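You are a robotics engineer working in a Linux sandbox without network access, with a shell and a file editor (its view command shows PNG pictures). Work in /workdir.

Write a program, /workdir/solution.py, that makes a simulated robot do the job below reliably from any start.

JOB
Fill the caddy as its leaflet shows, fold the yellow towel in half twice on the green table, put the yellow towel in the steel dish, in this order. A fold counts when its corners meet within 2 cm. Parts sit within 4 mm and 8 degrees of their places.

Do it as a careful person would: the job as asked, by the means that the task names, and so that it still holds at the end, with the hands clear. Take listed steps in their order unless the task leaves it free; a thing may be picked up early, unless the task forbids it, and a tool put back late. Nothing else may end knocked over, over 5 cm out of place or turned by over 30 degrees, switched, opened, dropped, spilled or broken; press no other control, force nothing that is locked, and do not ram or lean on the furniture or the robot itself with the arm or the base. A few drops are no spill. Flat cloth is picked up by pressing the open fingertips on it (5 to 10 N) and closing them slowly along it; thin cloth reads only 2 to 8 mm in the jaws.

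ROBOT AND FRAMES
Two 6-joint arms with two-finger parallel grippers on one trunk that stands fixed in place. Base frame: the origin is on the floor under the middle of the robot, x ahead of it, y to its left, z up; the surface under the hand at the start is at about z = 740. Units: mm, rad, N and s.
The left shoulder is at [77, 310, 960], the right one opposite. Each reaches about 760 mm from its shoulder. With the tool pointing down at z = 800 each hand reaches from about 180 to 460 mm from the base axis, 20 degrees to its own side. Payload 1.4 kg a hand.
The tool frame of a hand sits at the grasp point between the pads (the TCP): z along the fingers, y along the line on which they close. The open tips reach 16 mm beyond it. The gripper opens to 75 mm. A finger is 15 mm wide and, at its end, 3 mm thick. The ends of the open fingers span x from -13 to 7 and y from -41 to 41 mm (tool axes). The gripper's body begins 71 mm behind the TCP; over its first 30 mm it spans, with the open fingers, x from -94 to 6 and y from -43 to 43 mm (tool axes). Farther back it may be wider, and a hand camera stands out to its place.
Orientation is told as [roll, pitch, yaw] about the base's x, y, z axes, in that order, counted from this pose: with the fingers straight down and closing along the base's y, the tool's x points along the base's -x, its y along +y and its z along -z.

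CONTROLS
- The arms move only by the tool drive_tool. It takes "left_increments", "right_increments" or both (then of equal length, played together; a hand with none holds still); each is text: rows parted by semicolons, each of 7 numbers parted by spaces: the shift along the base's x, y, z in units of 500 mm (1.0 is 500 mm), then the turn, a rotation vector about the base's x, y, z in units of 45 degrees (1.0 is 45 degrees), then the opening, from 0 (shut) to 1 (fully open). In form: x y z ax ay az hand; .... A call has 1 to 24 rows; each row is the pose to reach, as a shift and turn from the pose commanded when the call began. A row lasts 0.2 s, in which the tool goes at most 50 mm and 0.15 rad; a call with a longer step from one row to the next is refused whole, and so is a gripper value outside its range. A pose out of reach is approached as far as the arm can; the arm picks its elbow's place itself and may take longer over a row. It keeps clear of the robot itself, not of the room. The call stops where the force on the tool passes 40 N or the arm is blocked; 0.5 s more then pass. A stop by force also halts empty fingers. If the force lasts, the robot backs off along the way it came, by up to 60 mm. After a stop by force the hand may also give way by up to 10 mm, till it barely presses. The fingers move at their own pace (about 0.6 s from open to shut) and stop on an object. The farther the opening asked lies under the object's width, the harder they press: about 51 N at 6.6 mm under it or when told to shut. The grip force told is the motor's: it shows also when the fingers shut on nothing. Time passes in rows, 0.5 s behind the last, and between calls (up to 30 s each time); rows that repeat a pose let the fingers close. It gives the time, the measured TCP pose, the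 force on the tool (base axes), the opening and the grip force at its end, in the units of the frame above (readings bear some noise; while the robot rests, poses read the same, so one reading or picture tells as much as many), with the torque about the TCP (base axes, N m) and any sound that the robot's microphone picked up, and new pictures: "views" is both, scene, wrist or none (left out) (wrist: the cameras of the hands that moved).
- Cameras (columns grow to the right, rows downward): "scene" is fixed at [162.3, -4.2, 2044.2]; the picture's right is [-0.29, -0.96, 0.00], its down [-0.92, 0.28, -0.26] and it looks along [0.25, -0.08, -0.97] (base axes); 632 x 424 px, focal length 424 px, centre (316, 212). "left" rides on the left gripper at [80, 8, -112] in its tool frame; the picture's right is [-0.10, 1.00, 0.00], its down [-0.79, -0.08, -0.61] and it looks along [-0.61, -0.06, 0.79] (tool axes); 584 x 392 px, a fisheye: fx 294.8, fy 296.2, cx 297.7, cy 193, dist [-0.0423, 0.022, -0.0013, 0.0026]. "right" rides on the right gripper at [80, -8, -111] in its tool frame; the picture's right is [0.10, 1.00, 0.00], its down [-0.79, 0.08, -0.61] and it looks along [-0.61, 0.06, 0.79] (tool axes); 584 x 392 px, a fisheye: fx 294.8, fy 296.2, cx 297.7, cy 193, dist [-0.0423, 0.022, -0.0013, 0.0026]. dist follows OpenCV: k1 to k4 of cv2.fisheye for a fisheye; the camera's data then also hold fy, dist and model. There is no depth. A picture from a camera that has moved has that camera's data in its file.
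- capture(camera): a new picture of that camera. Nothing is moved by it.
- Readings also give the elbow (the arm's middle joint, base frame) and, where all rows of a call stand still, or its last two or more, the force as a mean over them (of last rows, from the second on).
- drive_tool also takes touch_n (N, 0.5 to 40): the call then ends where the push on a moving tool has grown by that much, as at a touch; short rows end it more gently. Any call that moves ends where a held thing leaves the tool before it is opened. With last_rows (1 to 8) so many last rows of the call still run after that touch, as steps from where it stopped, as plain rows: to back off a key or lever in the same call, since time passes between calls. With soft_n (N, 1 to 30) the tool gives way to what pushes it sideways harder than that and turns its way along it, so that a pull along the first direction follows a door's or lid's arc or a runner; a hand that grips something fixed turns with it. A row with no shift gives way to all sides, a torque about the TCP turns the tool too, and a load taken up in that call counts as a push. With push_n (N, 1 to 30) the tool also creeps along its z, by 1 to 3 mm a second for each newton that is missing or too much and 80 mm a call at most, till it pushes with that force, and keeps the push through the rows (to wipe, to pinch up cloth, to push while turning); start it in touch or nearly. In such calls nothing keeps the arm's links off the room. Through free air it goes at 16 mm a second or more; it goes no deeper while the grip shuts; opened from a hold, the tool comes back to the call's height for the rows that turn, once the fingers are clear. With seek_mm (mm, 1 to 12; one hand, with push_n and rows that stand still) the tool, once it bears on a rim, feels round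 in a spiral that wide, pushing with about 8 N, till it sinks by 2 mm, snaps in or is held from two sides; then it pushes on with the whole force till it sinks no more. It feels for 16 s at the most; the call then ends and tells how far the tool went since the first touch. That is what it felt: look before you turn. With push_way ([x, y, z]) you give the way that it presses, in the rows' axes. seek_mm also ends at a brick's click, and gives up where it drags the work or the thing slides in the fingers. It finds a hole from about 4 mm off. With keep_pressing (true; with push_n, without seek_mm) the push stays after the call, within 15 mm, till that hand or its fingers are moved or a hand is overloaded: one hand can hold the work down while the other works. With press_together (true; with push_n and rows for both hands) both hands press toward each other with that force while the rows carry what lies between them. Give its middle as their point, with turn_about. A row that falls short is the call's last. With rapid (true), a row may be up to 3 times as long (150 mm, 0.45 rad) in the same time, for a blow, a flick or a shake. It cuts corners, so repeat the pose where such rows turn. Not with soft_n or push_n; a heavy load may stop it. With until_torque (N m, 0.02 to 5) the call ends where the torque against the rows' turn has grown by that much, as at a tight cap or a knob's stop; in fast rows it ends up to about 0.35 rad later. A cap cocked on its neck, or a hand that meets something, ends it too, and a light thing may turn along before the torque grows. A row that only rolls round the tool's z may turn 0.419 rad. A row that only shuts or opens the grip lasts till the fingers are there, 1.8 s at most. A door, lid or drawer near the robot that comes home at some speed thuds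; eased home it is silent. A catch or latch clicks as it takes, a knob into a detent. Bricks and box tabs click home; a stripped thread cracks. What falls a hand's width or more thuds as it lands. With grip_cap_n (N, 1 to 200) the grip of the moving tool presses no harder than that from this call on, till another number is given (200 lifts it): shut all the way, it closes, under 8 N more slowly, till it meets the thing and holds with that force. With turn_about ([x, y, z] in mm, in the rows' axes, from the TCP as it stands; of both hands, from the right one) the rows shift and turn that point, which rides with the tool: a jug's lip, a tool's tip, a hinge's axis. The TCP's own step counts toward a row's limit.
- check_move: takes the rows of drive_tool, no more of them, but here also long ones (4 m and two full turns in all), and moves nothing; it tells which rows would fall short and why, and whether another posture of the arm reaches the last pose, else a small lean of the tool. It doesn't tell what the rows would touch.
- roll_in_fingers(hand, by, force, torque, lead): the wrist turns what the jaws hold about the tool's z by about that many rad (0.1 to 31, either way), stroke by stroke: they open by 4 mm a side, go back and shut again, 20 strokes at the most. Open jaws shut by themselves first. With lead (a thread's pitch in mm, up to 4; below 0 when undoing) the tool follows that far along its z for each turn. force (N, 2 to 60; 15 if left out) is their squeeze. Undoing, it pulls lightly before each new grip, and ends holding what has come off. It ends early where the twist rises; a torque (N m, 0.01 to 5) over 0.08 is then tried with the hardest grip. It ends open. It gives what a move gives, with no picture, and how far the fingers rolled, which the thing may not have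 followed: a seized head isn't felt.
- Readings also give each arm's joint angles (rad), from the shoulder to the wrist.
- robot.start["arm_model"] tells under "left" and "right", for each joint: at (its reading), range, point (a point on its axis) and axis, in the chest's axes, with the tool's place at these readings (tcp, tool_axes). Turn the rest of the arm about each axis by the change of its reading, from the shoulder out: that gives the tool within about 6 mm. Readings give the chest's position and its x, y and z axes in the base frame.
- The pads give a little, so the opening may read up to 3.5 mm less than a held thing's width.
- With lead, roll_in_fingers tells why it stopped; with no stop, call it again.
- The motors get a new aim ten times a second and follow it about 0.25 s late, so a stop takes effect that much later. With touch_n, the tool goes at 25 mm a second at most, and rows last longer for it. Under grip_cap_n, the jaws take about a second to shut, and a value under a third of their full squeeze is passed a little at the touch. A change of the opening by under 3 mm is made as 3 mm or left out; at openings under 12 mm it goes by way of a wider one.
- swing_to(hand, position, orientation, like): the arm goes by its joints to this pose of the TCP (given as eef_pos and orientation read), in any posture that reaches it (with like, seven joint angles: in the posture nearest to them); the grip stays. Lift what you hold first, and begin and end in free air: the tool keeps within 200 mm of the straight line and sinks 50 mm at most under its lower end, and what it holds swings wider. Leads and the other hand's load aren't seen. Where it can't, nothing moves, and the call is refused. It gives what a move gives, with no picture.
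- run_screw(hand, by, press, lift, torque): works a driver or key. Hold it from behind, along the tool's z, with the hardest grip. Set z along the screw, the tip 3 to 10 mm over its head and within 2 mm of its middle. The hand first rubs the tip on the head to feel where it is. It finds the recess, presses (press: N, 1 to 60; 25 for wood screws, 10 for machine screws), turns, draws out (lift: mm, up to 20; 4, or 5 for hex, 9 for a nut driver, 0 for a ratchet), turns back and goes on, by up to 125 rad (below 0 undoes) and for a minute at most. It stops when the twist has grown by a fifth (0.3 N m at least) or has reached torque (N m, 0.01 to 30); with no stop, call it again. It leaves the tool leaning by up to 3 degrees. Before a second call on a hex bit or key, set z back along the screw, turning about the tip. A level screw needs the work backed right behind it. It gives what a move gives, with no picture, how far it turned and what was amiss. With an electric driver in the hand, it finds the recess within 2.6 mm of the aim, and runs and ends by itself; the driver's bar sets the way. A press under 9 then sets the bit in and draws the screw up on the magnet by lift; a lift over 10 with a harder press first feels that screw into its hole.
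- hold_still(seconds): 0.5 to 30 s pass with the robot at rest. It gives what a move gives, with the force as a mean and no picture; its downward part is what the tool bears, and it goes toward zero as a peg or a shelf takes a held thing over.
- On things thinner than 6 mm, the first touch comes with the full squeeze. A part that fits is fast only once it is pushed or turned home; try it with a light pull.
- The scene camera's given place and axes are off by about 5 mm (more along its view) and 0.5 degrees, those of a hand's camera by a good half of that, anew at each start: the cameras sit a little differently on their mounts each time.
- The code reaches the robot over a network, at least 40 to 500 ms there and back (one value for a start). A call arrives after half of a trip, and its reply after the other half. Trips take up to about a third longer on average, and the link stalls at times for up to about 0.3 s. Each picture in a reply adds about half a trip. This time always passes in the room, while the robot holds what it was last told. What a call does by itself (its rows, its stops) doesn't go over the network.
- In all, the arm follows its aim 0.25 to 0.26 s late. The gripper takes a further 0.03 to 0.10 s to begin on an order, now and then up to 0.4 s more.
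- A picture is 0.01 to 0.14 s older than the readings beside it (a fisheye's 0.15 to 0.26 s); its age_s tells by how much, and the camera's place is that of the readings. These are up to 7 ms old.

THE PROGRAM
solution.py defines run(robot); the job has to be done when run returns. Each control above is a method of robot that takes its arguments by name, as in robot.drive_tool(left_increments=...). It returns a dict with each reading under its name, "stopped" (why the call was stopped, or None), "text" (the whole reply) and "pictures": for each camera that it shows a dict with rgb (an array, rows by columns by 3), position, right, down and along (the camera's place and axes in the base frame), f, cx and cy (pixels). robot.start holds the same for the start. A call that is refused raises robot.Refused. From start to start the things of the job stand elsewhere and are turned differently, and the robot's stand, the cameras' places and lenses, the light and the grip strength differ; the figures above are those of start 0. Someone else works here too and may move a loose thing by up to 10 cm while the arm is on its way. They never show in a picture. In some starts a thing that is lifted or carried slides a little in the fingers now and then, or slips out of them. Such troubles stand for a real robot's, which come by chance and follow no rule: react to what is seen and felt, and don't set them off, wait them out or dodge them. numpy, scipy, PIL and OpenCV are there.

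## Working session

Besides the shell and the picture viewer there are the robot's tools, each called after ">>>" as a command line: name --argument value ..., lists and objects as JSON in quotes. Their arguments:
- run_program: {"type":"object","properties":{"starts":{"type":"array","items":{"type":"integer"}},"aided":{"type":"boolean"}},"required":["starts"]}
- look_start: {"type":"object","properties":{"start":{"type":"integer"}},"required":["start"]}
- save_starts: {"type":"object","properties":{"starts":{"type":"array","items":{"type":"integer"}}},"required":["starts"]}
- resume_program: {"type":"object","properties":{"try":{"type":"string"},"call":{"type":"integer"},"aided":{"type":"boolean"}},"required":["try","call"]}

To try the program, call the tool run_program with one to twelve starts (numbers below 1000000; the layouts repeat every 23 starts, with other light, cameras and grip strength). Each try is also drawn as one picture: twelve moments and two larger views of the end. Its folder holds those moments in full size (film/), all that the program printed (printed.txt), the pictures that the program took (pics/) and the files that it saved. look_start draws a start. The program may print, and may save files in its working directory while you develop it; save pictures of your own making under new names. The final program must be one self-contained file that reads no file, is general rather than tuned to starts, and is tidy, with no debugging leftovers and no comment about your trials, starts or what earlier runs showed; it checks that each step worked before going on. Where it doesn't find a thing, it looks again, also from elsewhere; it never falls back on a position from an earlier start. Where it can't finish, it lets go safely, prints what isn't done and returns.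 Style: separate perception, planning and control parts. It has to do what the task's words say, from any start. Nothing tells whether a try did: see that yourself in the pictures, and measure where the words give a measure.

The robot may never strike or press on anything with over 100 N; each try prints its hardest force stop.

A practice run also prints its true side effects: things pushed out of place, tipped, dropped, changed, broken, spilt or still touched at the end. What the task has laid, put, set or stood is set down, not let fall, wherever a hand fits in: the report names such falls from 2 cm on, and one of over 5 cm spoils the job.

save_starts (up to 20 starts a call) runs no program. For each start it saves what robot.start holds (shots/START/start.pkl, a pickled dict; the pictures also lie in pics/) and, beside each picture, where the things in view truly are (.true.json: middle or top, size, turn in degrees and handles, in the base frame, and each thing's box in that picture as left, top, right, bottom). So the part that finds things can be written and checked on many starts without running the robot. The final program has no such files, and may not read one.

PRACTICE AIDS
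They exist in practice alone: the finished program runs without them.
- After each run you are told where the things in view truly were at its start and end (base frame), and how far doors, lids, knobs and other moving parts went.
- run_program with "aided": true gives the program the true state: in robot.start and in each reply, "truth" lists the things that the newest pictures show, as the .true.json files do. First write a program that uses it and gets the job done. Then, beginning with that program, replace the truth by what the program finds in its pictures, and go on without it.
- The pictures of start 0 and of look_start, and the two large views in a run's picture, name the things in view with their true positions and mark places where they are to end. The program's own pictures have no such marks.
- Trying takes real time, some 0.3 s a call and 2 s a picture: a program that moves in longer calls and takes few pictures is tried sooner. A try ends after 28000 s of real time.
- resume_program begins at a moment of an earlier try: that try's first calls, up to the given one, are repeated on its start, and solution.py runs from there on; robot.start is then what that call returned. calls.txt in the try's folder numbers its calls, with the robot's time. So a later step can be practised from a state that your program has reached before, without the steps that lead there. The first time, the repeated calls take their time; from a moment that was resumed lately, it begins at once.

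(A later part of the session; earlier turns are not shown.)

```bash
cd /workdir; cat src/e_cloth.py; cat src/i_towel.py
```

```text
from e_transfer import *  # build: drop

# ======================================================================================
# Planning: pinching, dragging and folding cloth
# ======================================================================================
PINCH_OPENING = 40.0
EDGE_INSET, END_INSET = 16.0, 8.0
SIGHT_HEIGHT = 90.0
FLAP_OPENING = 52.0
OUTWARD = {"left": 1.0, "right": -1.0}
# Holding a hem, the hands face each other; the right one leans back to make room.
HEM_TILTS = {"left": 0.0, "right": 0.2}
# Dragged by a corner, the bulk of the cloth follows this far behind, with the short hem at this angle to it.
TRAIL, TRAIL_ANGLE = 200.0, 0.74


def tilt_of(pose):
    """The angle between the pose's z axis and the vertical."""
    return math.acos(min(1.0, abs(pose.R[2, 2])))


def polyline(points, spacing):
    """Points along the straight lines through these, at most `spacing` apart, without the first one."""
    return np.vstack([np.linspace(start, end, 2 + int(np.linalg.norm(end - start) / spacing))[1:]
                      for start, end in zip(points[:-1], points[1:])])


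def trail(path, bulk):
    """Where the bulk of the cloth is while a corner goes along the path."""
    places = []
    for point in path:
        bulk = point + (bulk - point) * min(1.0, TRAIL / (np.linalg.norm(bulk - point) + 1e-6))
        places.append(bulk)
    return np.array(places)


class Pinch:
    """Two fingertips that stand on the cloth at a corner and close across its hem "ahead" or "behind".

    The hand looks along that hem (sense 1) or back (sense -1), with its tips tilted that way by `tilt` at least.
    """

    def __init__(self, side, corner, hem, sense=1.0, tilt=0.0, opening=PINCH_OPENING):
        self.side, self.corner, self.hem, self.sense, self.tilt, self.opening = side, corner, hem, sense, tilt, opening
        along, beside = (corner.ahead, corner.behind) if hem == "ahead" else (corner.behind, corner.ahead)
        self.inward, self.yaw = unit(beside - (beside @ along) * along), bearing(sense * along)
        self.depth = opening + END_INSET
        self.inset = EDGE_INSET + self.depth * np.clip((beside @ along) / max(beside @ self.inward, 0.1), 0.0, 0.5)
        self.inner = at_height(corner.point + self.inset * along + self.depth * self.inward, CLOTH_Z - 2.0)
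        self.point = self.inner - opening / 2 * self.inward

    def anew(self, corner, opening):
        return Pinch(self.side, corner, self.hem, self.sense, self.tilt, opening)


class Drag:
    """A corner's way over the table, as the poses of the hand that has pinched it."""

    def __init__(self, pinch, way, cost):
        self.pinch, self.way, self.cost = pinch, way, cost


class ClothPlanner:
    """Chooses where the towel is folded, and the hands' poses on it."""

    def __init__(self, space):
        self.space, self.scene = space, space.scene

    def site(self):
        """The middle of the folded towel's near side, and the least y of the caddy's middle that leaves room for it."""
        table, dish = self.scene.calibration.table.p, self.scene.things["dish"].pose
        dish_edge = dish.p[1] + np.abs(dish.R[1, :2]) @ DISH_HALF[:2]
        room = TOWEL_WIDTH / 2 + 80.0 + CADDY_HALF[0]
        farthest = table[1] + TABLE_HALF[1] - CADDY_HALF[0] - 30.0
        y = max(min(-70.0, farthest - room), dish_edge + TOWEL_WIDTH / 2 + 80.0)
        return Pose((max(305.0, table[0] - TABLE_HALF[0] + 75.0), y, CLOTH_Z), np.eye(3)), min(y + room, farthest)

    def hand_at(self, side, point, yaw, tilt=0.0, rise=0.0, lean=False, most=0.85):
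        """The hand with its fingertips at the point, tilted as much more as it takes to reach there and `rise` higher.

        Without `lean` it tilts about the line on which the fingers close, so that both tips stay level.
        None if `most` is not enough.
        """
        azimuth = self.space.kinematics[side].azimuth(point)
        for more in np.arange(0.0, most + 0.01, 0.05):
            axes = (rot(-more * heading(azimuth + math.pi / 2)) @ hand_axes(yaw, tilt) if lean
                    else hand_axes(yaw, tilt + more * np.sign(math.cos(yaw - azimuth))))
            pose = tip_pose(point, axes)
            if self.space.reaches(side, pose, 0.12) and self.space.reaches(side, pose.shifted(rise * UP), 0.08):
                return pose
        return None

    def free(self, side, pose, opening=PINCH_OPENING, *ignore):
        return self.space.clearance(side, pose, opening, ignore=("towel", "arm", *ignore)) > 6.0

    def pinch_hand(self, pinch):
        """The hand's pose for the pinch, or None."""
        pose = self.hand_at(pinch.side, pinch.point, pinch.yaw, pinch.tilt, 45.0, most=0.65 - pinch.tilt)
        return pose if pose is not None and self.free(pinch.side, pose, pinch.opening) else None

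    def drag_way(self, pinch, path, turns):
        """The hand's poses that take the pinched corner along the path and turn it by these angles; or None."""
        way = []
        for point, turn in zip(path, turns):
            last = len(way) == len(path) - 1
            point = at_height(point + rot_z(turn) @ (pinch.inner - pinch.corner.point), CLOTH_Z + 26.0 * (not last))
            level = self.hand_at(pinch.side, point, pinch.yaw + turn, rise=45.0, most=0.7) if last else None
            way.append(level or self.hand_at(pinch.side, point, pinch.yaw + turn, rise=45.0, lean=True, most=0.7))
            if way[-1] is None or not self.free(pinch.side, way[-1]):
                return None
        return way

    def drag(self, side, corner, hem, path, inwards):
        """The best drag of the corner along the path, with the cloth about toward `inwards` from it; or None.

        A pinch across `hem` is preferred, which leaves the cloth flatter when that hem is pulled.
        """
        turns = np.unwrap([0.0] + [bearing(inward) - bearing(corner.inward) for inward in inwards])[1:]
        shares = np.arange(1, len(path) + 1) / len(path)
        drags = []
        for across, sense in itertools.product(("ahead", "behind"), (1.0, -1.0)):
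            pinch = Pinch(side, corner, across, sense)
            first = self.pinch_hand(pinch)
            for slack in (0.0, 0.3, -0.3, 0.6, -0.6, 0.9, -0.9) if first is not None else ():
                way = self.drag_way(pinch, path, turns * np.minimum(3.0 * shares, 1.0) + slack * shares)
                if way is not None:
                    cost = abs(slack) + 2.0 * tilt_of(first) + tilt_of(way[-1]) + 3.0 * abs(way[-1].R[2, 1])
                    drags.append(Drag(pinch, way, cost + 0.7 * (across != hem)))
                    break
        return min(drags, key=lambda drag: drag.cost, default=None)

    def room(self, points):
        """The distance of each point on the table from its edges and from the things on it."""
        gaps = [thing.distance(points + 5.0 * UP) for name, thing in self.scene.things.items()
                if name != "towel" and name not in self.scene.seated]
        return np.min([*gaps, self.scene.calibration.inside_table(points)], axis=0)

    def stretch(self, towel, corner):
        """The best drag that draws the corner out of the heap, so that its short hem straightens; or None."""
        hem, sign = ("ahead", -1.0) if towel.straight_run(corner, -1.0) > TOWEL_WIDTH + 20.0 else ("behind", 1.0)
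        along = unit(getattr(corner, hem) + rot_z(0.8 * sign) @ unit(towel.middle - corner.point))
        anchor = corner.point + 160.0 * along
        choices = []
        for turn, length in itertools.product(np.arange(-0.9, 1.51, 0.15), (130.0, 160.0, 190.0, 220.0, 250.0)):
            end = corner.point - length * (rot_z(sign * turn) @ along)
            span, back = np.linalg.norm(end - anchor), unit(anchor - end)
            room = self.room(np.linspace(end, end + min(span, TOWEL_WIDTH) * back, 12)).min()
            reach = min(np.linalg.norm((end - kinematics.base)[:2]) for kinematics in self.space.kinematics.values())
            merit = min(span, 350.0) + 1.5 * min(room, 45.0) - 25.0 * abs(turn - 0.4) - 0.4 * max(reach - 580.0, 0.0)
            merit -= max(300.0 - (end + TOWEL_WIDTH * back)[0], 0.0) + 0.02 * length
            if room > 5.0 and reach < 670.0 and span > 300.0:
                choices.append((merit, end, rot_z(-sign * math.pi / 4) @ back))
        for side in SIDES[::-1]:
            for merit, end, inward in sorted(choices, key=lambda choice: -choice[0])[:12]:
                path = polyline([corner.point, end], 60.0)
                drag = self.drag(side, corner, hem, path, [inward] * len(path))
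                if drag is not None:
                    return drag
        return None

    def align(self, towel, hem, site):
        """The drag that should leave the hem nearest to where both hands can take it; or None."""
        vias = Grid((280.0, site.p[1] - 360.0), (640.0, site.p[1] + 280.0), 70.0).points(CLOTH_Z).reshape(-1, 3)
        choices, gaps = [], Heap(towel).gaps
        for end, ahead, via in itertools.product(hem.flat, (15.0, 70.0), [None, *vias[self.room(vias) > 50.0]]):
            corner, goal = getattr(hem, end), site.to_world((ahead, OUTWARD[end] * TOWEL_WIDTH / 2 - 12.0, 0.0))
            path = polyline([corner.point, goal] if via is None else [corner.point, via, goal], 50.0)
            bulk = trail(path, towel.middle)
            spans = np.linalg.norm(bulk - path, axis=1)
            askew = wrap(bearing(bulk[-1] - goal) + OUTWARD[end] * (math.pi / 2 - TRAIL_ANGLE))
            cost = 100.0 * abs(askew) + 1.5 * max(150.0 - spans.min(), 0.0) + TRAIL - spans[-1] + 1.5 * len(path)
            cost += max(120.0 - self.room(bulk[1:]).min(initial=120.0), 0.0) + 0.1 * ahead
            cost += 0.2 * max(path[:, 0].max() - 520.0, 0.0) + 3.0 * max(40.0 - self.room(path).min(), 0.0)
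            cost += 0.15 * np.sum(np.maximum(30.0 - towel.grid.lookup(gaps, path[1:4], 30.0), 0.0))
            if np.linalg.norm(bulk[-1] - towel.middle) > 25.0:
                choices.append((cost, corner, "ahead" if end == "left" else "behind", path, bulk - path))
        for cost, *choice in sorted(choices, key=lambda choice: choice[0])[:15]:
            drags = list(filter(None, (self.drag(side, *choice) for side in SIDES)))
            if drags:
                drag = min(drags, key=lambda drag: drag.cost)
                drag.cost = cost + 20.0 * drag.cost
                return drag
        return None

    def haul(self, towel, site):
        """The hand that takes the heap by its middle and slides it to a handier place, with its two poses; or None."""
        goal = site.to_world((60.0, -10.0, 0.0))
        if np.linalg.norm(goal - towel.middle) < 50.0:
            return None
        for side in SIDES[::-1]:
            yaw = self.space.kinematics[side].azimuth(towel.middle)
            first = self.hand_at(side, towel.middle + 4.0 * UP, yaw, rise=70.0)
            last = first and self.hand_at(side, goal + 4.0 * UP, yaw, tilt_of(first), 70.0)
            if last and self.free(side, first, FULL_OPENING) and self.free(side, last, FULL_OPENING):
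                return side, first, last
        return None

    def hem_pinches(self, hem):
        """The pinches with which both hands take the hem, and the left hand's step that straightens it; or None."""
        pinches = [Pinch("left", hem.left, "ahead", tilt=HEM_TILTS["left"]),
                   Pinch("right", hem.right, "behind", tilt=HEM_TILTS["right"])]
        left, right = map(self.pinch_hand, pinches)
        if hem.along[1] > -0.78 or left is None or right is None:
            return None
        step = -max(TOWEL_WIDTH - hem.span, 0.0) * hem.along
        left = left.shifted(step + 15.0 * UP + PINCH_OPENING / 2 * pinches[0].inward)
        gap = self.space.gap(self.space.balls("left", left, 0.0), self.space.balls("right", right, PINCH_OPENING))
        return (*pinches, step) if gap > 25.0 and self.free("left", left) and self.space.reaches("left", left) else None

    def hem_hands(self, line, insets, ahead, height, lean=True):
        """The hands that hold the hem stretched, `ahead` of this line on the table and `height` above it; or None."""
        hands = {}
        for side in SIDES:
            point = line.to_world((ahead, OUTWARD[side] * (TOWEL_WIDTH / 2 - insets[side] - 1.5), height))
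            yaw = bearing(-OUTWARD[side] * line.R[:, 1])
            hands[side] = self.hand_at(side, point, yaw, HEM_TILTS[side], 0.0 if lean else 45.0, lean, 1.1)
        return hands if all(pose is not None and self.free(side, pose, 0.0) for side, pose in hands.items()) else None

    def flip(self, towel):
        """The right hand's poses that pinch the folded towel's left edge and lay it over on the right one; or None."""
        frame, (length, width) = towel.frame, towel.size
        near, reach = 85.0 - length / 2, width / 2 - FLAP_OPENING - 6.0
        first = self.hand_at("right", frame.to_world((near, reach + FLAP_OPENING / 2, 2.0)), bearing(frame.R[:, 0]), rise=45.0)
        if first is None:
            return None
        stations = ((0.0, reach - 10.0, 35.0, 0.1), (0.0, reach - 45.0, 70.0, 0.3), (-2.0, -15.0, 80.0, 0.55),
                    (-4.0, 21.0 - reach, 55.0, 0.8), (-4.0, -4.0 - reach, 22.0, 0.85))
        way = [tip_pose(frame.to_world((near + x, y, z)), hand_axes(bearing(frame.R[:, 0]), tilt_of(first), lean))
               for x, y, z, lean in stations]
        out = way[-1].shifted(frame.R @ (0.0, -85.0, 30.0))
        poses = [first, *way, out]
        return poses[:-1] if all(self.space.reaches("right", pose) and self.free("right", pose, 70.0) for pose in poses) else None

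    def spine_hand(self, towel, opening):
        """The right hand with one fingertip on the twice folded towel and the other on the table beside its spine."""
        point = towel.frame.to_world((0.0, towel.size[1] / 2 + 8.0 - opening / 2, 2.0))
        level = self.hand_at("right", point, bearing(towel.frame.R[:, 0]), rise=45.0)
        return level and tip_pose(point, hand_axes(bearing(towel.frame.R[:, 0]), tilt_of(level), -math.asin(12.0 / opening)))

    def into_dish(self, hang, width):
        """The right hand's poses that set the hanging towel's edges on the dish's floor and lay it down from there."""
        dish = self.scene.things["dish"].pose
        floor = Pose(at_height(dish.p, DISH_FLOOR), rot_z(wrap(2 * bearing(dish.R[:, 0])) / 2))
        edges = -width / 2 - 6.0
        stations = [(edges, hang + 45.0, -0.3), (edges, hang + 5.0, -0.3)]
        stations += [(edges + (hang + 6.0) * math.sin(angle), 12.0 + (hang - 12.0) * math.cos(angle), -0.3 + 0.08 * angle)
                     for angle in np.radians((25.0, 50.0, 72.0, 90.0))]
        for x, tilt in itertools.product((0.0, 15.0, 25.0), np.arange(0.0, 0.61, 0.05)):
            way = [tip_pose(floor.to_world((x, y, z)), hand_axes(bearing(floor.R[:, 0]), tilt, lean))
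                   for y, z, lean in stations]
            if all(self.space.reaches("right", pose, 0.1) and self.free("right", pose, 60.0, "dish") for pose in way):
< truncated lines 252-387 >
...0) * heading(0.0), np.zeros(3)))
            downs[side] = next((pose for pose in poses if pose is not None and self.planner.free(side, pose)), hand)
        self.holds = {}
        if downs:
            self.rig.follow({side: [pose] for side, pose in downs.items()}, step=25.0)
            self.rig.grip({side: 50.0 for side in downs}, 3)
        for side in SIDES:
            if self.rig.hand(side).p[2] < TABLE_Z + 110.0:
                self.operator.rise(side, 60.0)

    def drag(self, drag):
        side = drag.pinch.side
        self.operator.park(other(side))
        self.take_corner(drag.pinch)
        self.rig.move(side, *drag.way[:-1], drag.way[-1].shifted(12.0 * UP), step=28.0)
        self.check_holds()
        self.leave({side: drag.way[-1]})

    def haul(self, side, first, last):
        """Take the heap by its middle and slide it along the table."""
        self.operator.park(other(side))
        self.hover(side, first, 60.0)
        if not self.gather(side, first, Hold(60.0, 0.0), 8.0, (1.0, 60.0)):
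            raise Trouble(f"the {side} hand does not get hold of the towel")
        self.rig.move(side, last.shifted(15.0 * UP), last.shifted(6.0 * UP), step=22.0)
        self.holds.pop(side)
        self.rig.grip({side: 55.0}, 3)
        self.operator.rise(side, 70.0)

    def slide(self, side, point, yaw, shift, force):
        """Draw the uppermost layer along by the shift, with both fingertips set lightly on it about this point."""
        pose = self.planner.hand_at(side, point, yaw, rise=45.0)
        if pose is None:
            raise Trouble(f"the {side} hand cannot reach the towel's corner")
        self.operator.go(side, pose.shifted(30.0 * UP), 26.0, ignore=("towel", "dish"))
        self.press({side: pose}, force)
        before = self.rig.hand(side).to_world(TIP_REACH * UP)
        self.rig.nudge({side: np.array([*shift, 0.0, 0.0, 0.0])}, step=4.0, rest=2)
        note('slid', side, shift, self.rig.hand(side).to_world(TIP_REACH * UP) - before, 'at', before - point)
        self.lift_off({side: pose.shifted(shift)})


# ======================================================================================
# Control: spreading, folding and stowing the towel
# ======================================================================================
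# The hem's way (ahead of the site, height) from where the towel hangs free till its lower half lies on the table.
DRAPE = ((15.0, 365.0), (110.0, 275.0), (240.0, 135.0))
# The upper half is laid a little askew, by this angle, because it gains on the lower one in the second fold.
SKEW = 0.04


class TowelWork(ClothHands):
    """Spreads the towel, folds it twice and lays it in the dish."""

    def __init__(self, operator):
        super().__init__(operator)
        self.site = self.planner.site()[0]
        self.tried = []

    def untried(self, *points):
        """Whether a move on the cloth at these points is new, or has already come to nothing."""
        return not any(len(tried) == len(points) and np.abs(np.subtract(tried, points)).max() < 15.0 for tried in self.tried)

    def spread(self):
        """Make one move toward a short hem that lies free where both hands reach it; gives that hem once it does."""
        planner, towel = self.planner, self.map_towel(self.scene.things["towel"].middle)
        hems = sorted(towel.hems(), key=lambda hem: hem.flaw + 1.0 * hem.along[1] - 2.0 * len(hem.flat))
        self.log_map(towel, 'hems', [(hem.left.point[:2], hem.right.point[:2], round(hem.flaw, 1), hem.flat) for hem in hems])
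        for hem in hems:
            if planner.hem_pinches(hem) and self.untried(hem.left.point, hem.right.point):
                self.tried.append((hem.left.point, hem.right.point))
                return hem
            drag = planner.align(towel, hem, self.site)
            if drag is not None and self.untried(drag.pinch.corner.point):
                break
        else:
            corners = [corner for corner in towel.tips() if self.untried(corner.point)][:4]
            drag = corners and planner.stretch(towel, corners[0])
            haul = None if drag or not self.untried(towel.middle) else planner.haul(towel, self.site)
            if haul is not None:
                self.tried.append((towel.middle,))
                note('haul', haul[0], haul[1].p, haul[2].p)
                return self.haul(*haul)
            drag = drag or next(filter(None, (planner.stretch(towel, corner) for corner in corners[1:])), None)
        if drag is None:
            self.tried = []
            raise Trouble("no corner of the towel can be taken")
        self.tried = self.tried[-3:] + [(drag.pinch.corner.point,)]
        note('drag', drag.pinch.side, drag.pinch.hem, drag.pinch.sense, drag.pinch.corner.point, drag.pinch.corner.flaw, drag.way[-1].p, drag.cost)
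        return self.drag(drag)

    def hem_hands(self, line, ahead, height, lean=True):
        return self.planner.hem_hands(line, {side: self.holds[side].pinch.inset for side in SIDES}, ahead, height, lean)

    def carry_hem(self, line, way, step=28.0, rest=1):
        """Carry the held hem through these places (ahead, height), counted from a line on the table."""
        stops = [self.hem_hands(line, *stop) for stop in way]
        if None in stops:
            raise Trouble("the hands cannot carry the hem there")
        if not self.rig.follow({side: [stop[side] for stop in stops] for side in SIDES}, step=step, rest=rest):
            note(self.rig.reply['text'][:300])
            raise Trouble("the hands were stopped with the towel")
        self.check_holds()

    def take_hem(self, hem):
        """Take the hem in both hands; tells whether each holds a single, flat corner."""
        left, right, step = self.planner.hem_pinches(hem)
        self.operator.park("right")
        self.take_corner(left)
        self.rig.move("left", self.rig.hand("left").shifted(step), step=15.0)
        self.take_corner(right, 45.0)
        self.check_holds()
        self.carry_hem(self.site, [(50.0, 110.0)], rest=0)
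        return all(self.holds[side].pinch.corner.flaw < 1.8 and self.rig.arms[side].width < 6.5 for side in SIDES)

    def hang(self, shake):
        self.carry_hem(self.site, [(10.0, 250.0), (-40.0, 400.0)], 35.0, 3)
        if shake:
            beats = [(30.0, 0.0, 10.0), (-20.0, 0.0, -45.0)] * 4 + [(0.0, 0.0, 0.0)] * 6
            self.rig.drive({side: [self.rig.arms[side].aim.shifted(beat) for beat in beats] for side in SIDES}, rapid=True)
        self.log('hang')

    def lay_out(self):
        """Lay the hanging towel out away from the robot, which leaves its other hem free."""
        far = next((far for far in (330.0, 310.0, 290.0, 270.0) if self.hem_hands(self.site, far, 12.0)), 240.0)
        self.carry_hem(self.site, [*DRAPE, (far, 40.0), (far, 12.0)], 25.0)
        self.holds = {}
        self.rig.grip({side: 50.0 for side in SIDES}, 4)
        self.lift_off({side: self.rig.hand(side) for side in SIDES})

    def lower_corners(self, line, reach):
        """The square corners near this line's ends, each as its own hand sees it."""
        found = {}
        for side in SIDES:
            seen = self.sight(side, line.to_world((0.0, OUTWARD[side] * TOWEL_WIDTH / 2, 0.0)), reach)
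            note('lower', side, seen and (seen.point, seen.flaw, seen.inward * 10))
            if seen is not None and seen.flaw < 2.5 and seen.inward @ heading(-OUTWARD[side] * math.pi / 4) > 0.85:
                found[side] = seen.point
        return found

    def drape(self):
        """Lay the hanging towel's lower half on the table and bring the held hem back; gives the lower corners."""
        self.carry_hem(self.site, DRAPE, 25.0)
        self.log('apex')
        self.carry_hem(self.site, [(170.0, 120.0), (115.0, 95.0)], 22.0, 0)
        corners = {}
        for shift in (0.0, -40.0):
            self.carry_hem(self.site, [(80.0 + shift, 55.0)], 22.0)
            corners.update(self.lower_corners(self.site.shifted((shift + 10.0, 0.0, 0.0)), 65.0))
            if len(corners) == 2:
                break
        self.log('near', False)
        if len(corners) == 2 and abs(np.linalg.norm(corners["left"] - corners["right"]) - TOWEL_WIDTH) < 12.0:
            return corners
        return None

    def first_fold(self, hem):
        """Hang the towel by the hem, lay its lower half on the table and bring the hem back over the lower corners.

        Gives those corners; or None, if the towel could only be laid out flatter.
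        """
        sound = self.take_hem(hem)
        for attempt in range(2 * sound):
            self.hang(attempt > 0)
            corners = self.drape()
            if corners is not None:
                break
        else:
            self.hang(True)
            return self.lay_out()
        depth = np.mean([self.holds[side].pinch.depth for side in SIDES])
        self.carry_hem(line_between(corners), [(depth + 8.0, 35.0)], 15.0)
        corners.update(self.lower_corners(line_between(corners), 15.0))
        crease = Pose((TOWEL_LENGTH / 2, 0.0, 0.0), np.eye(3))
        line = line_between(corners) @ crease @ Pose(np.zeros(3), rot_z(SKEW / 2)) @ crease.inverse()
        hands = self.hem_hands(line, depth - 10.0, 2.0, False)
        if hands is None:
            raise Trouble("the hands cannot set the hem down")
        self.log('before', False)
        self.leave(hands)
        self.log('left')
        return corners

    def see_layers(self, side, corner, layers):
        """Look at a corner frame of the folded towel: where its top layer and the whole of it end, and the view's slack."""
        self.operator.park(other(side))
        points, eyes = corner.to_world([(x, y, 0.0) for x in (-20.0, 25.0, 70.0) for y in (-20.0, 25.0, 70.0)]), []
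        for _ in range(2):
            view = self.operator.view(side, points, (220.0, 260.0, 300.0), eyes)
            top = layer_ends(view, corner, corner.p[2] + 4.5 * (layers - 1), True)
            whole = layer_ends(view, corner, corner.p[2] + 2.0 * (layers - 1), False)
            if top is not None and whole is not None:
                return top, whole, view.slack
            eyes.append(view.camera.pose.p)
        raise Trouble("the towel's corner cannot be seen")

    def true_up(self, side, corner, layers, lowest, wanted):
        """Draw the top layer along till its corner lies at `wanted` from the lowest one; gives how it lies in the end."""
        for attempt in range(self.ROUNDS + 1):
            top, whole, slack = self.see_layers(side, corner, layers)
            known = corner.to_local(slack.inverse().to_world(lowest)) * (1.0, 1.0, 0.0)
            offset = np.where(top - whole > 3.0, top - whole, np.minimum(top - known, 0.0))
            miss = (wanted - offset) * ((1.0, 0.0, 0.0) if layers == 2 else (1.0, 1.0, 0.0))
            self.log('layers', False); note('   ', side, 'top', top, 'whole', whole, 'known', known, 'offset', offset, 'miss', miss)
            if attempt == self.ROUNDS or np.linalg.norm(miss) < 4.5 or np.linalg.norm(miss) > 35.0:
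                return offset
            point = slack.to_world(corner.to_world(top + (22.0, 32.0, 3.0 * (layers - 1) - 2.0)))
            self.slide(side, point, bearing(corner.R[:, 0]), corner.R @ miss, self.SLIDE)

    def measure(self, middle, length, width, z=CLOTH_Z):
        """The folded towel as a rectangle, which has to be of about this size."""
        towel = self.map_towel(middle, 100.0, 1.5, z)
        folded = towel.rectangle()
        self.log_map(towel, 'f1' if width > 200 else 'f2', folded.frame.p, folded.size, round(folded.stray))
        if not folded.fits(length, width):
            raise Trouble("the fold has not come out square")
        return folded

    def second_fold(self, folded):
        """Pinch both layers at the left edge, lay them over on the right one and slip out from under them."""
        poses = self.planner.flip(folded)
        if poses is None:
            raise Trouble("the right hand cannot turn the towel's edge over")
        self.operator.park("left")
        for force in (11.0, 15.0, 19.0):
            self.hover("right", poses[0], FLAP_OPENING)
            slack = self.operator.look("right").slack
            if self.gather("right", slack @ poses[0], Hold(FLAP_OPENING, 1.0), force, (6.5, 14.0)):
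                break
        else:
            raise Trouble("the right hand does not get hold of both layers")
        self.rig.move("right", *(slack @ pose for pose in poses[1:]), step=16.0)
        self.check_holds()
        self.log('low')
        self.holds = {}
        self.wipe({"right": 70.0}, {"right": -1.0}, level=False)
        hand = self.rig.hand("right")
        self.rig.move("right", *(hand.shifted(folded.frame.R @ step)
                                 for step in ((0.0, -45.0, 3.0), (0.0, -80.0, 20.0), (0.0, -85.0, 70.0))), step=12.0)

    def find_dish(self):
        dish = self.scene.things["dish"].pose
        points = dish.to_world([(x, y, 15.0) for x in (-160.0, 0.0, 160.0) for y in (-130.0, 0.0, 130.0)])
        views = []
        for _ in range(2):
            views.append(self.operator.view("right", points, (330.0, 380.0, 430.0), [view.camera.pose.p for view in views]))
        found = search_dish(views, self.scene.calibration)
        note('dish', dish.p, found and found.pose.p)
        if found is None:
            raise Trouble("the dish is not where it was")
        self.scene.things["dish"] = found

    def stow(self, folded, opening):
        """Take the twice folded towel by its spine, carry it to the dish and lay it in."""
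        self.find_dish()
        pose, hang = self.planner.spine_hand(folded, opening), folded.size[1] + 12.0 - opening
        way = pose and self.planner.into_dish(hang, folded.size[1])
        if way is None:
            raise Trouble("the right hand cannot bring the towel to the dish")
        self.hover("right", pose, opening)
        pose = self.operator.look("right").slack @ pose
        if not self.gather("right", pose, Hold(opening, 1.0), 8.0, (6.0, 30.0)):
            raise Trouble("the right hand does not get hold of the towel's spine")
        self.log('spine')
        hand = self.rig.hand("right")
        high = Pose(at_height(hand.p - 0.6 * hang * folded.frame.R[:, 1], way[0].p[2]), hand.R)
        self.rig.move("right", hand.shifted(0.4 * hang * UP), high, step=16.0)
        self.log('lifted')
        self.rig.move("right", *self.space.sweep("right", high, way[0]), step=25.0, rest=2)
        self.check_holds()
        self.log('over')
        self.rig.move("right", *way[1:-1], step=14.0)
        self.log('laid')
        self.leave({"right": way[-1]}, 4.0)


def line_between(corners):
    """The frame between the "left" and the "right" corner whose y axis runs from right to left."""
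    return Pose((corners["left"] + corners["right"]) / 2, rot_z(bearing(corners["left"] - corners["right"]) - math.pi / 2))
```

```bash
cd /workdir; sed -n 1,140p src/i_towel.py
```

```text
from h_caddy import *  # build: drop

# ======================================================================================
# Control: taking and leaving cloth
# ======================================================================================


class Hold:
    """Cloth in a hand: the opening that gathered it, and toward which finger (1 or -1 along y) its edge lies."""

    def __init__(self, opening, edge, pinch=None):
        self.opening, self.edge, self.pinch = opening, edge, pinch


class ClothHands:
    """The ways in which the hands take cloth and leave it."""

    def __init__(self, operator):
        self.operator, self.rig, self.scene, self.space = operator, operator.rig, operator.scene, operator.space
        self.planner = ClothPlanner(self.space)
        self.holds = {}

    def map_towel(self, middle, size=150.0, cell=2.0, z=CLOTH_Z):
        """Look at the towel from above till all of its outline is well seen."""
        self.operator.park("left")
        towel = TowelMap(middle, 225.0 * cell, cell, z)
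        points = Grid(np.subtract(middle[:2], size), np.add(middle[:2], size), size).points(z).reshape(-1, 3)
        for _ in range(4):
            view = self.operator.view("right", points, (300.0, 360.0, 420.0), towel.eyes)
            towel.add(view, self.scene.hidden("towel", "dish"))
            if not towel.area:
                self.scene.lost.add("towel")
                raise Trouble("the towel is not where it was")
            points = towel.doubtful(0.12)[::3]
            if len(points) < 2:
                break
            points = points + 25.0 * line_of_sight(towel.middle, points)[0]
        self.scene.things["towel"] = Heap(towel)
        return towel

    def sight(self, side, point, reach=30.0):
        """The corner near the point as the hand's own camera shows it now, in the arm's terms; or None."""
        view = self.operator.look(side)
        patch = TowelMap(point, 130.0, 1.0)
        patch.add(view, self.scene.hidden("towel"))
        seen = patch.corner_near(point, reach)
        return seen and seen.placed(view.slack)

    def hover(self, side, pose, opening):
        """Bring the hand to where its camera shows the cloth that it is to touch at this pose."""
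        above = self.space.lifted(side, pose, pose.p[2] + SIGHT_HEIGHT)
        if above is None:
            raise Trouble(f"the {side} hand cannot get above the towel")
        self.operator.go(side, above, opening, ignore=("towel",))

    def press(self, poses, force):
        """Bring the fingertips down to these poses from just above, and press them on the cloth."""
        rig = self.rig
        above = {side: pose.shifted(8.0 * UP) for side, pose in poses.items()}
        rig.follow({side: [pose] for side, pose in above.items()}, step=25.0)
        rig.settle(above, 1.0, 2)
        rig.nudge({side: rig.arms[side].give(pose, -force * UP, pose.to_world(FINGER_TIP * UP)) - 8.0 * np.eye(6)[2]
                   for side, pose in poses.items()}, step=10.0, rest=2)

    def wipe(self, openings, still, level=True):
        """Bring the fingers to these openings slowly; one (1 or -1 along y; 0 for neither) stays where it is."""
        arms = self.rig.arms
        changes = {side: opening - arms[side].width for side, opening in openings.items()}
        shares = np.linspace(0.0, 1.0, 2 + round(max(map(abs, changes.values())) / 7.0))[1:]
        shifts = {side: -still[side] * changes[side] / 2 * unit(self.rig.hand(side).R[:, 1] * (1.0, 1.0, not level))
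                  for side in openings}
        done = self.rig.drive({side: [arms[side].aim.shifted(share * shifts[side]) for share in shares] for side in openings},
                              {side: list(arms[side].width + shares * changes[side]) for side in openings})
        if not done:
            self.rig.grip(openings, 2)
        return shifts

    def gather(self, side, pose, hold, force, thickness):
        """Gather the cloth under the open fingertips toward the inner one and lift it a little.

        Tells whether the fingers then hold about this thickness; if not, they put it back.
        """
        self.press({side: pose}, force)
        shift = self.wipe({side: 0.0}, {side: -hold.edge * (1.0 - thickness[0] / hold.opening)})[side]
        self.rig.move(side, pose.shifted(shift + 15.0 * UP), step=12.0)
        self.holds[side] = hold
        note('pinch', side, hold.opening, force, 'tilt', tilt_of(pose) * 57, 'width', self.rig.arms[side].width)
        if thickness[0] < self.rig.arms[side].width < thickness[1]:
            return True
        self.leave({side: pose.shifted(shift)})
        return False

    def take_corner(self, pinch, reach=25.0):
        """Pinch the corner, with a wider opening each time that the fingers miss."""
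        side = pinch.side
        for opening in (PINCH_OPENING, PINCH_OPENING + 10.0, PINCH_OPENING + 20.0):
            pose = self.planner.pinch_hand(pinch.anew(pinch.corner, opening))
            if pose is not None:
                self.hover(side, pose, opening)
                seen = self.sight(side, pinch.corner.point, reach)
                note('sight', side, seen and (seen.point - pinch.corner.point, seen.flaw))
                if seen is None or seen.inward @ pinch.corner.inward < 0.8:
                    raise Trouble("the towel's corner is not where it was")
                pinch = pinch.anew(seen, opening)
                pose = self.planner.pinch_hand(pinch)
            if pose is None:
                raise Trouble(f"the {side} hand cannot reach the towel's corner")
            if self.gather(side, pose, Hold(opening, -np.sign(pose.R[:, 1] @ pinch.inward), pinch), 6.0, (1.0, 40.0)):
                return
        raise Trouble(f"the {side} hand does not get hold of the towel")

    def check_holds(self):
        if any(self.rig.arms[side].width < 1.0 for side in self.holds):
            raise Trouble("the towel has slipped out of the fingers")

    def lift_off(self, poses):
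        self.rig.follow({side: [self.space.lifted(side, pose, pose.p[2] + rise) or pose for rise in (10.0, 45.0)]
                         for side, pose in poses.items()}, step=15.0)

    def leave(self, poses, force=3.0):
        """Set the held cloth down, and wipe what the fingers have gathered flat again toward its edge."""
        self.press(poses, force)
        holds = {side: self.holds.pop(side) for side in poses}
        shifts = self.wipe({side: min(hold.opening + 12.0, FULL_OPENING) for side, hold in holds.items()},
                           {side: -hold.edge for side, hold in holds.items()})
        self.lift_off({side: pose.shifted(shifts[side]) for side, pose in poses.items()})

    def let_go(self):
        """Lower whatever cloth the hands still hold onto the table, open them and go up."""
        downs = {}
        for side in self.holds:
            hand = self.rig.hand(side)
            poses = (self.planner.hand_at(side, at_height(hand.p + shift, CLOTH_Z + 15.0), bearing(-hand.R[:, 0]), lean=True)
                     for shift in (0.3 * (hand.p[2] - CLOTH_Z - 40.0) * heading(0.0), np.zeros(3)))
            downs[side] = next((pose for pose in poses if pose is not None and self.planner.free(side, pose)), hand)
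        self.holds = {}
        if downs:
            self.rig.follow({side: [pose] for side, pose in downs.items()}, step=25.0)
            self.rig.grip({side: 50.0 for side in downs}, 3)
        for side in SIDES:
```

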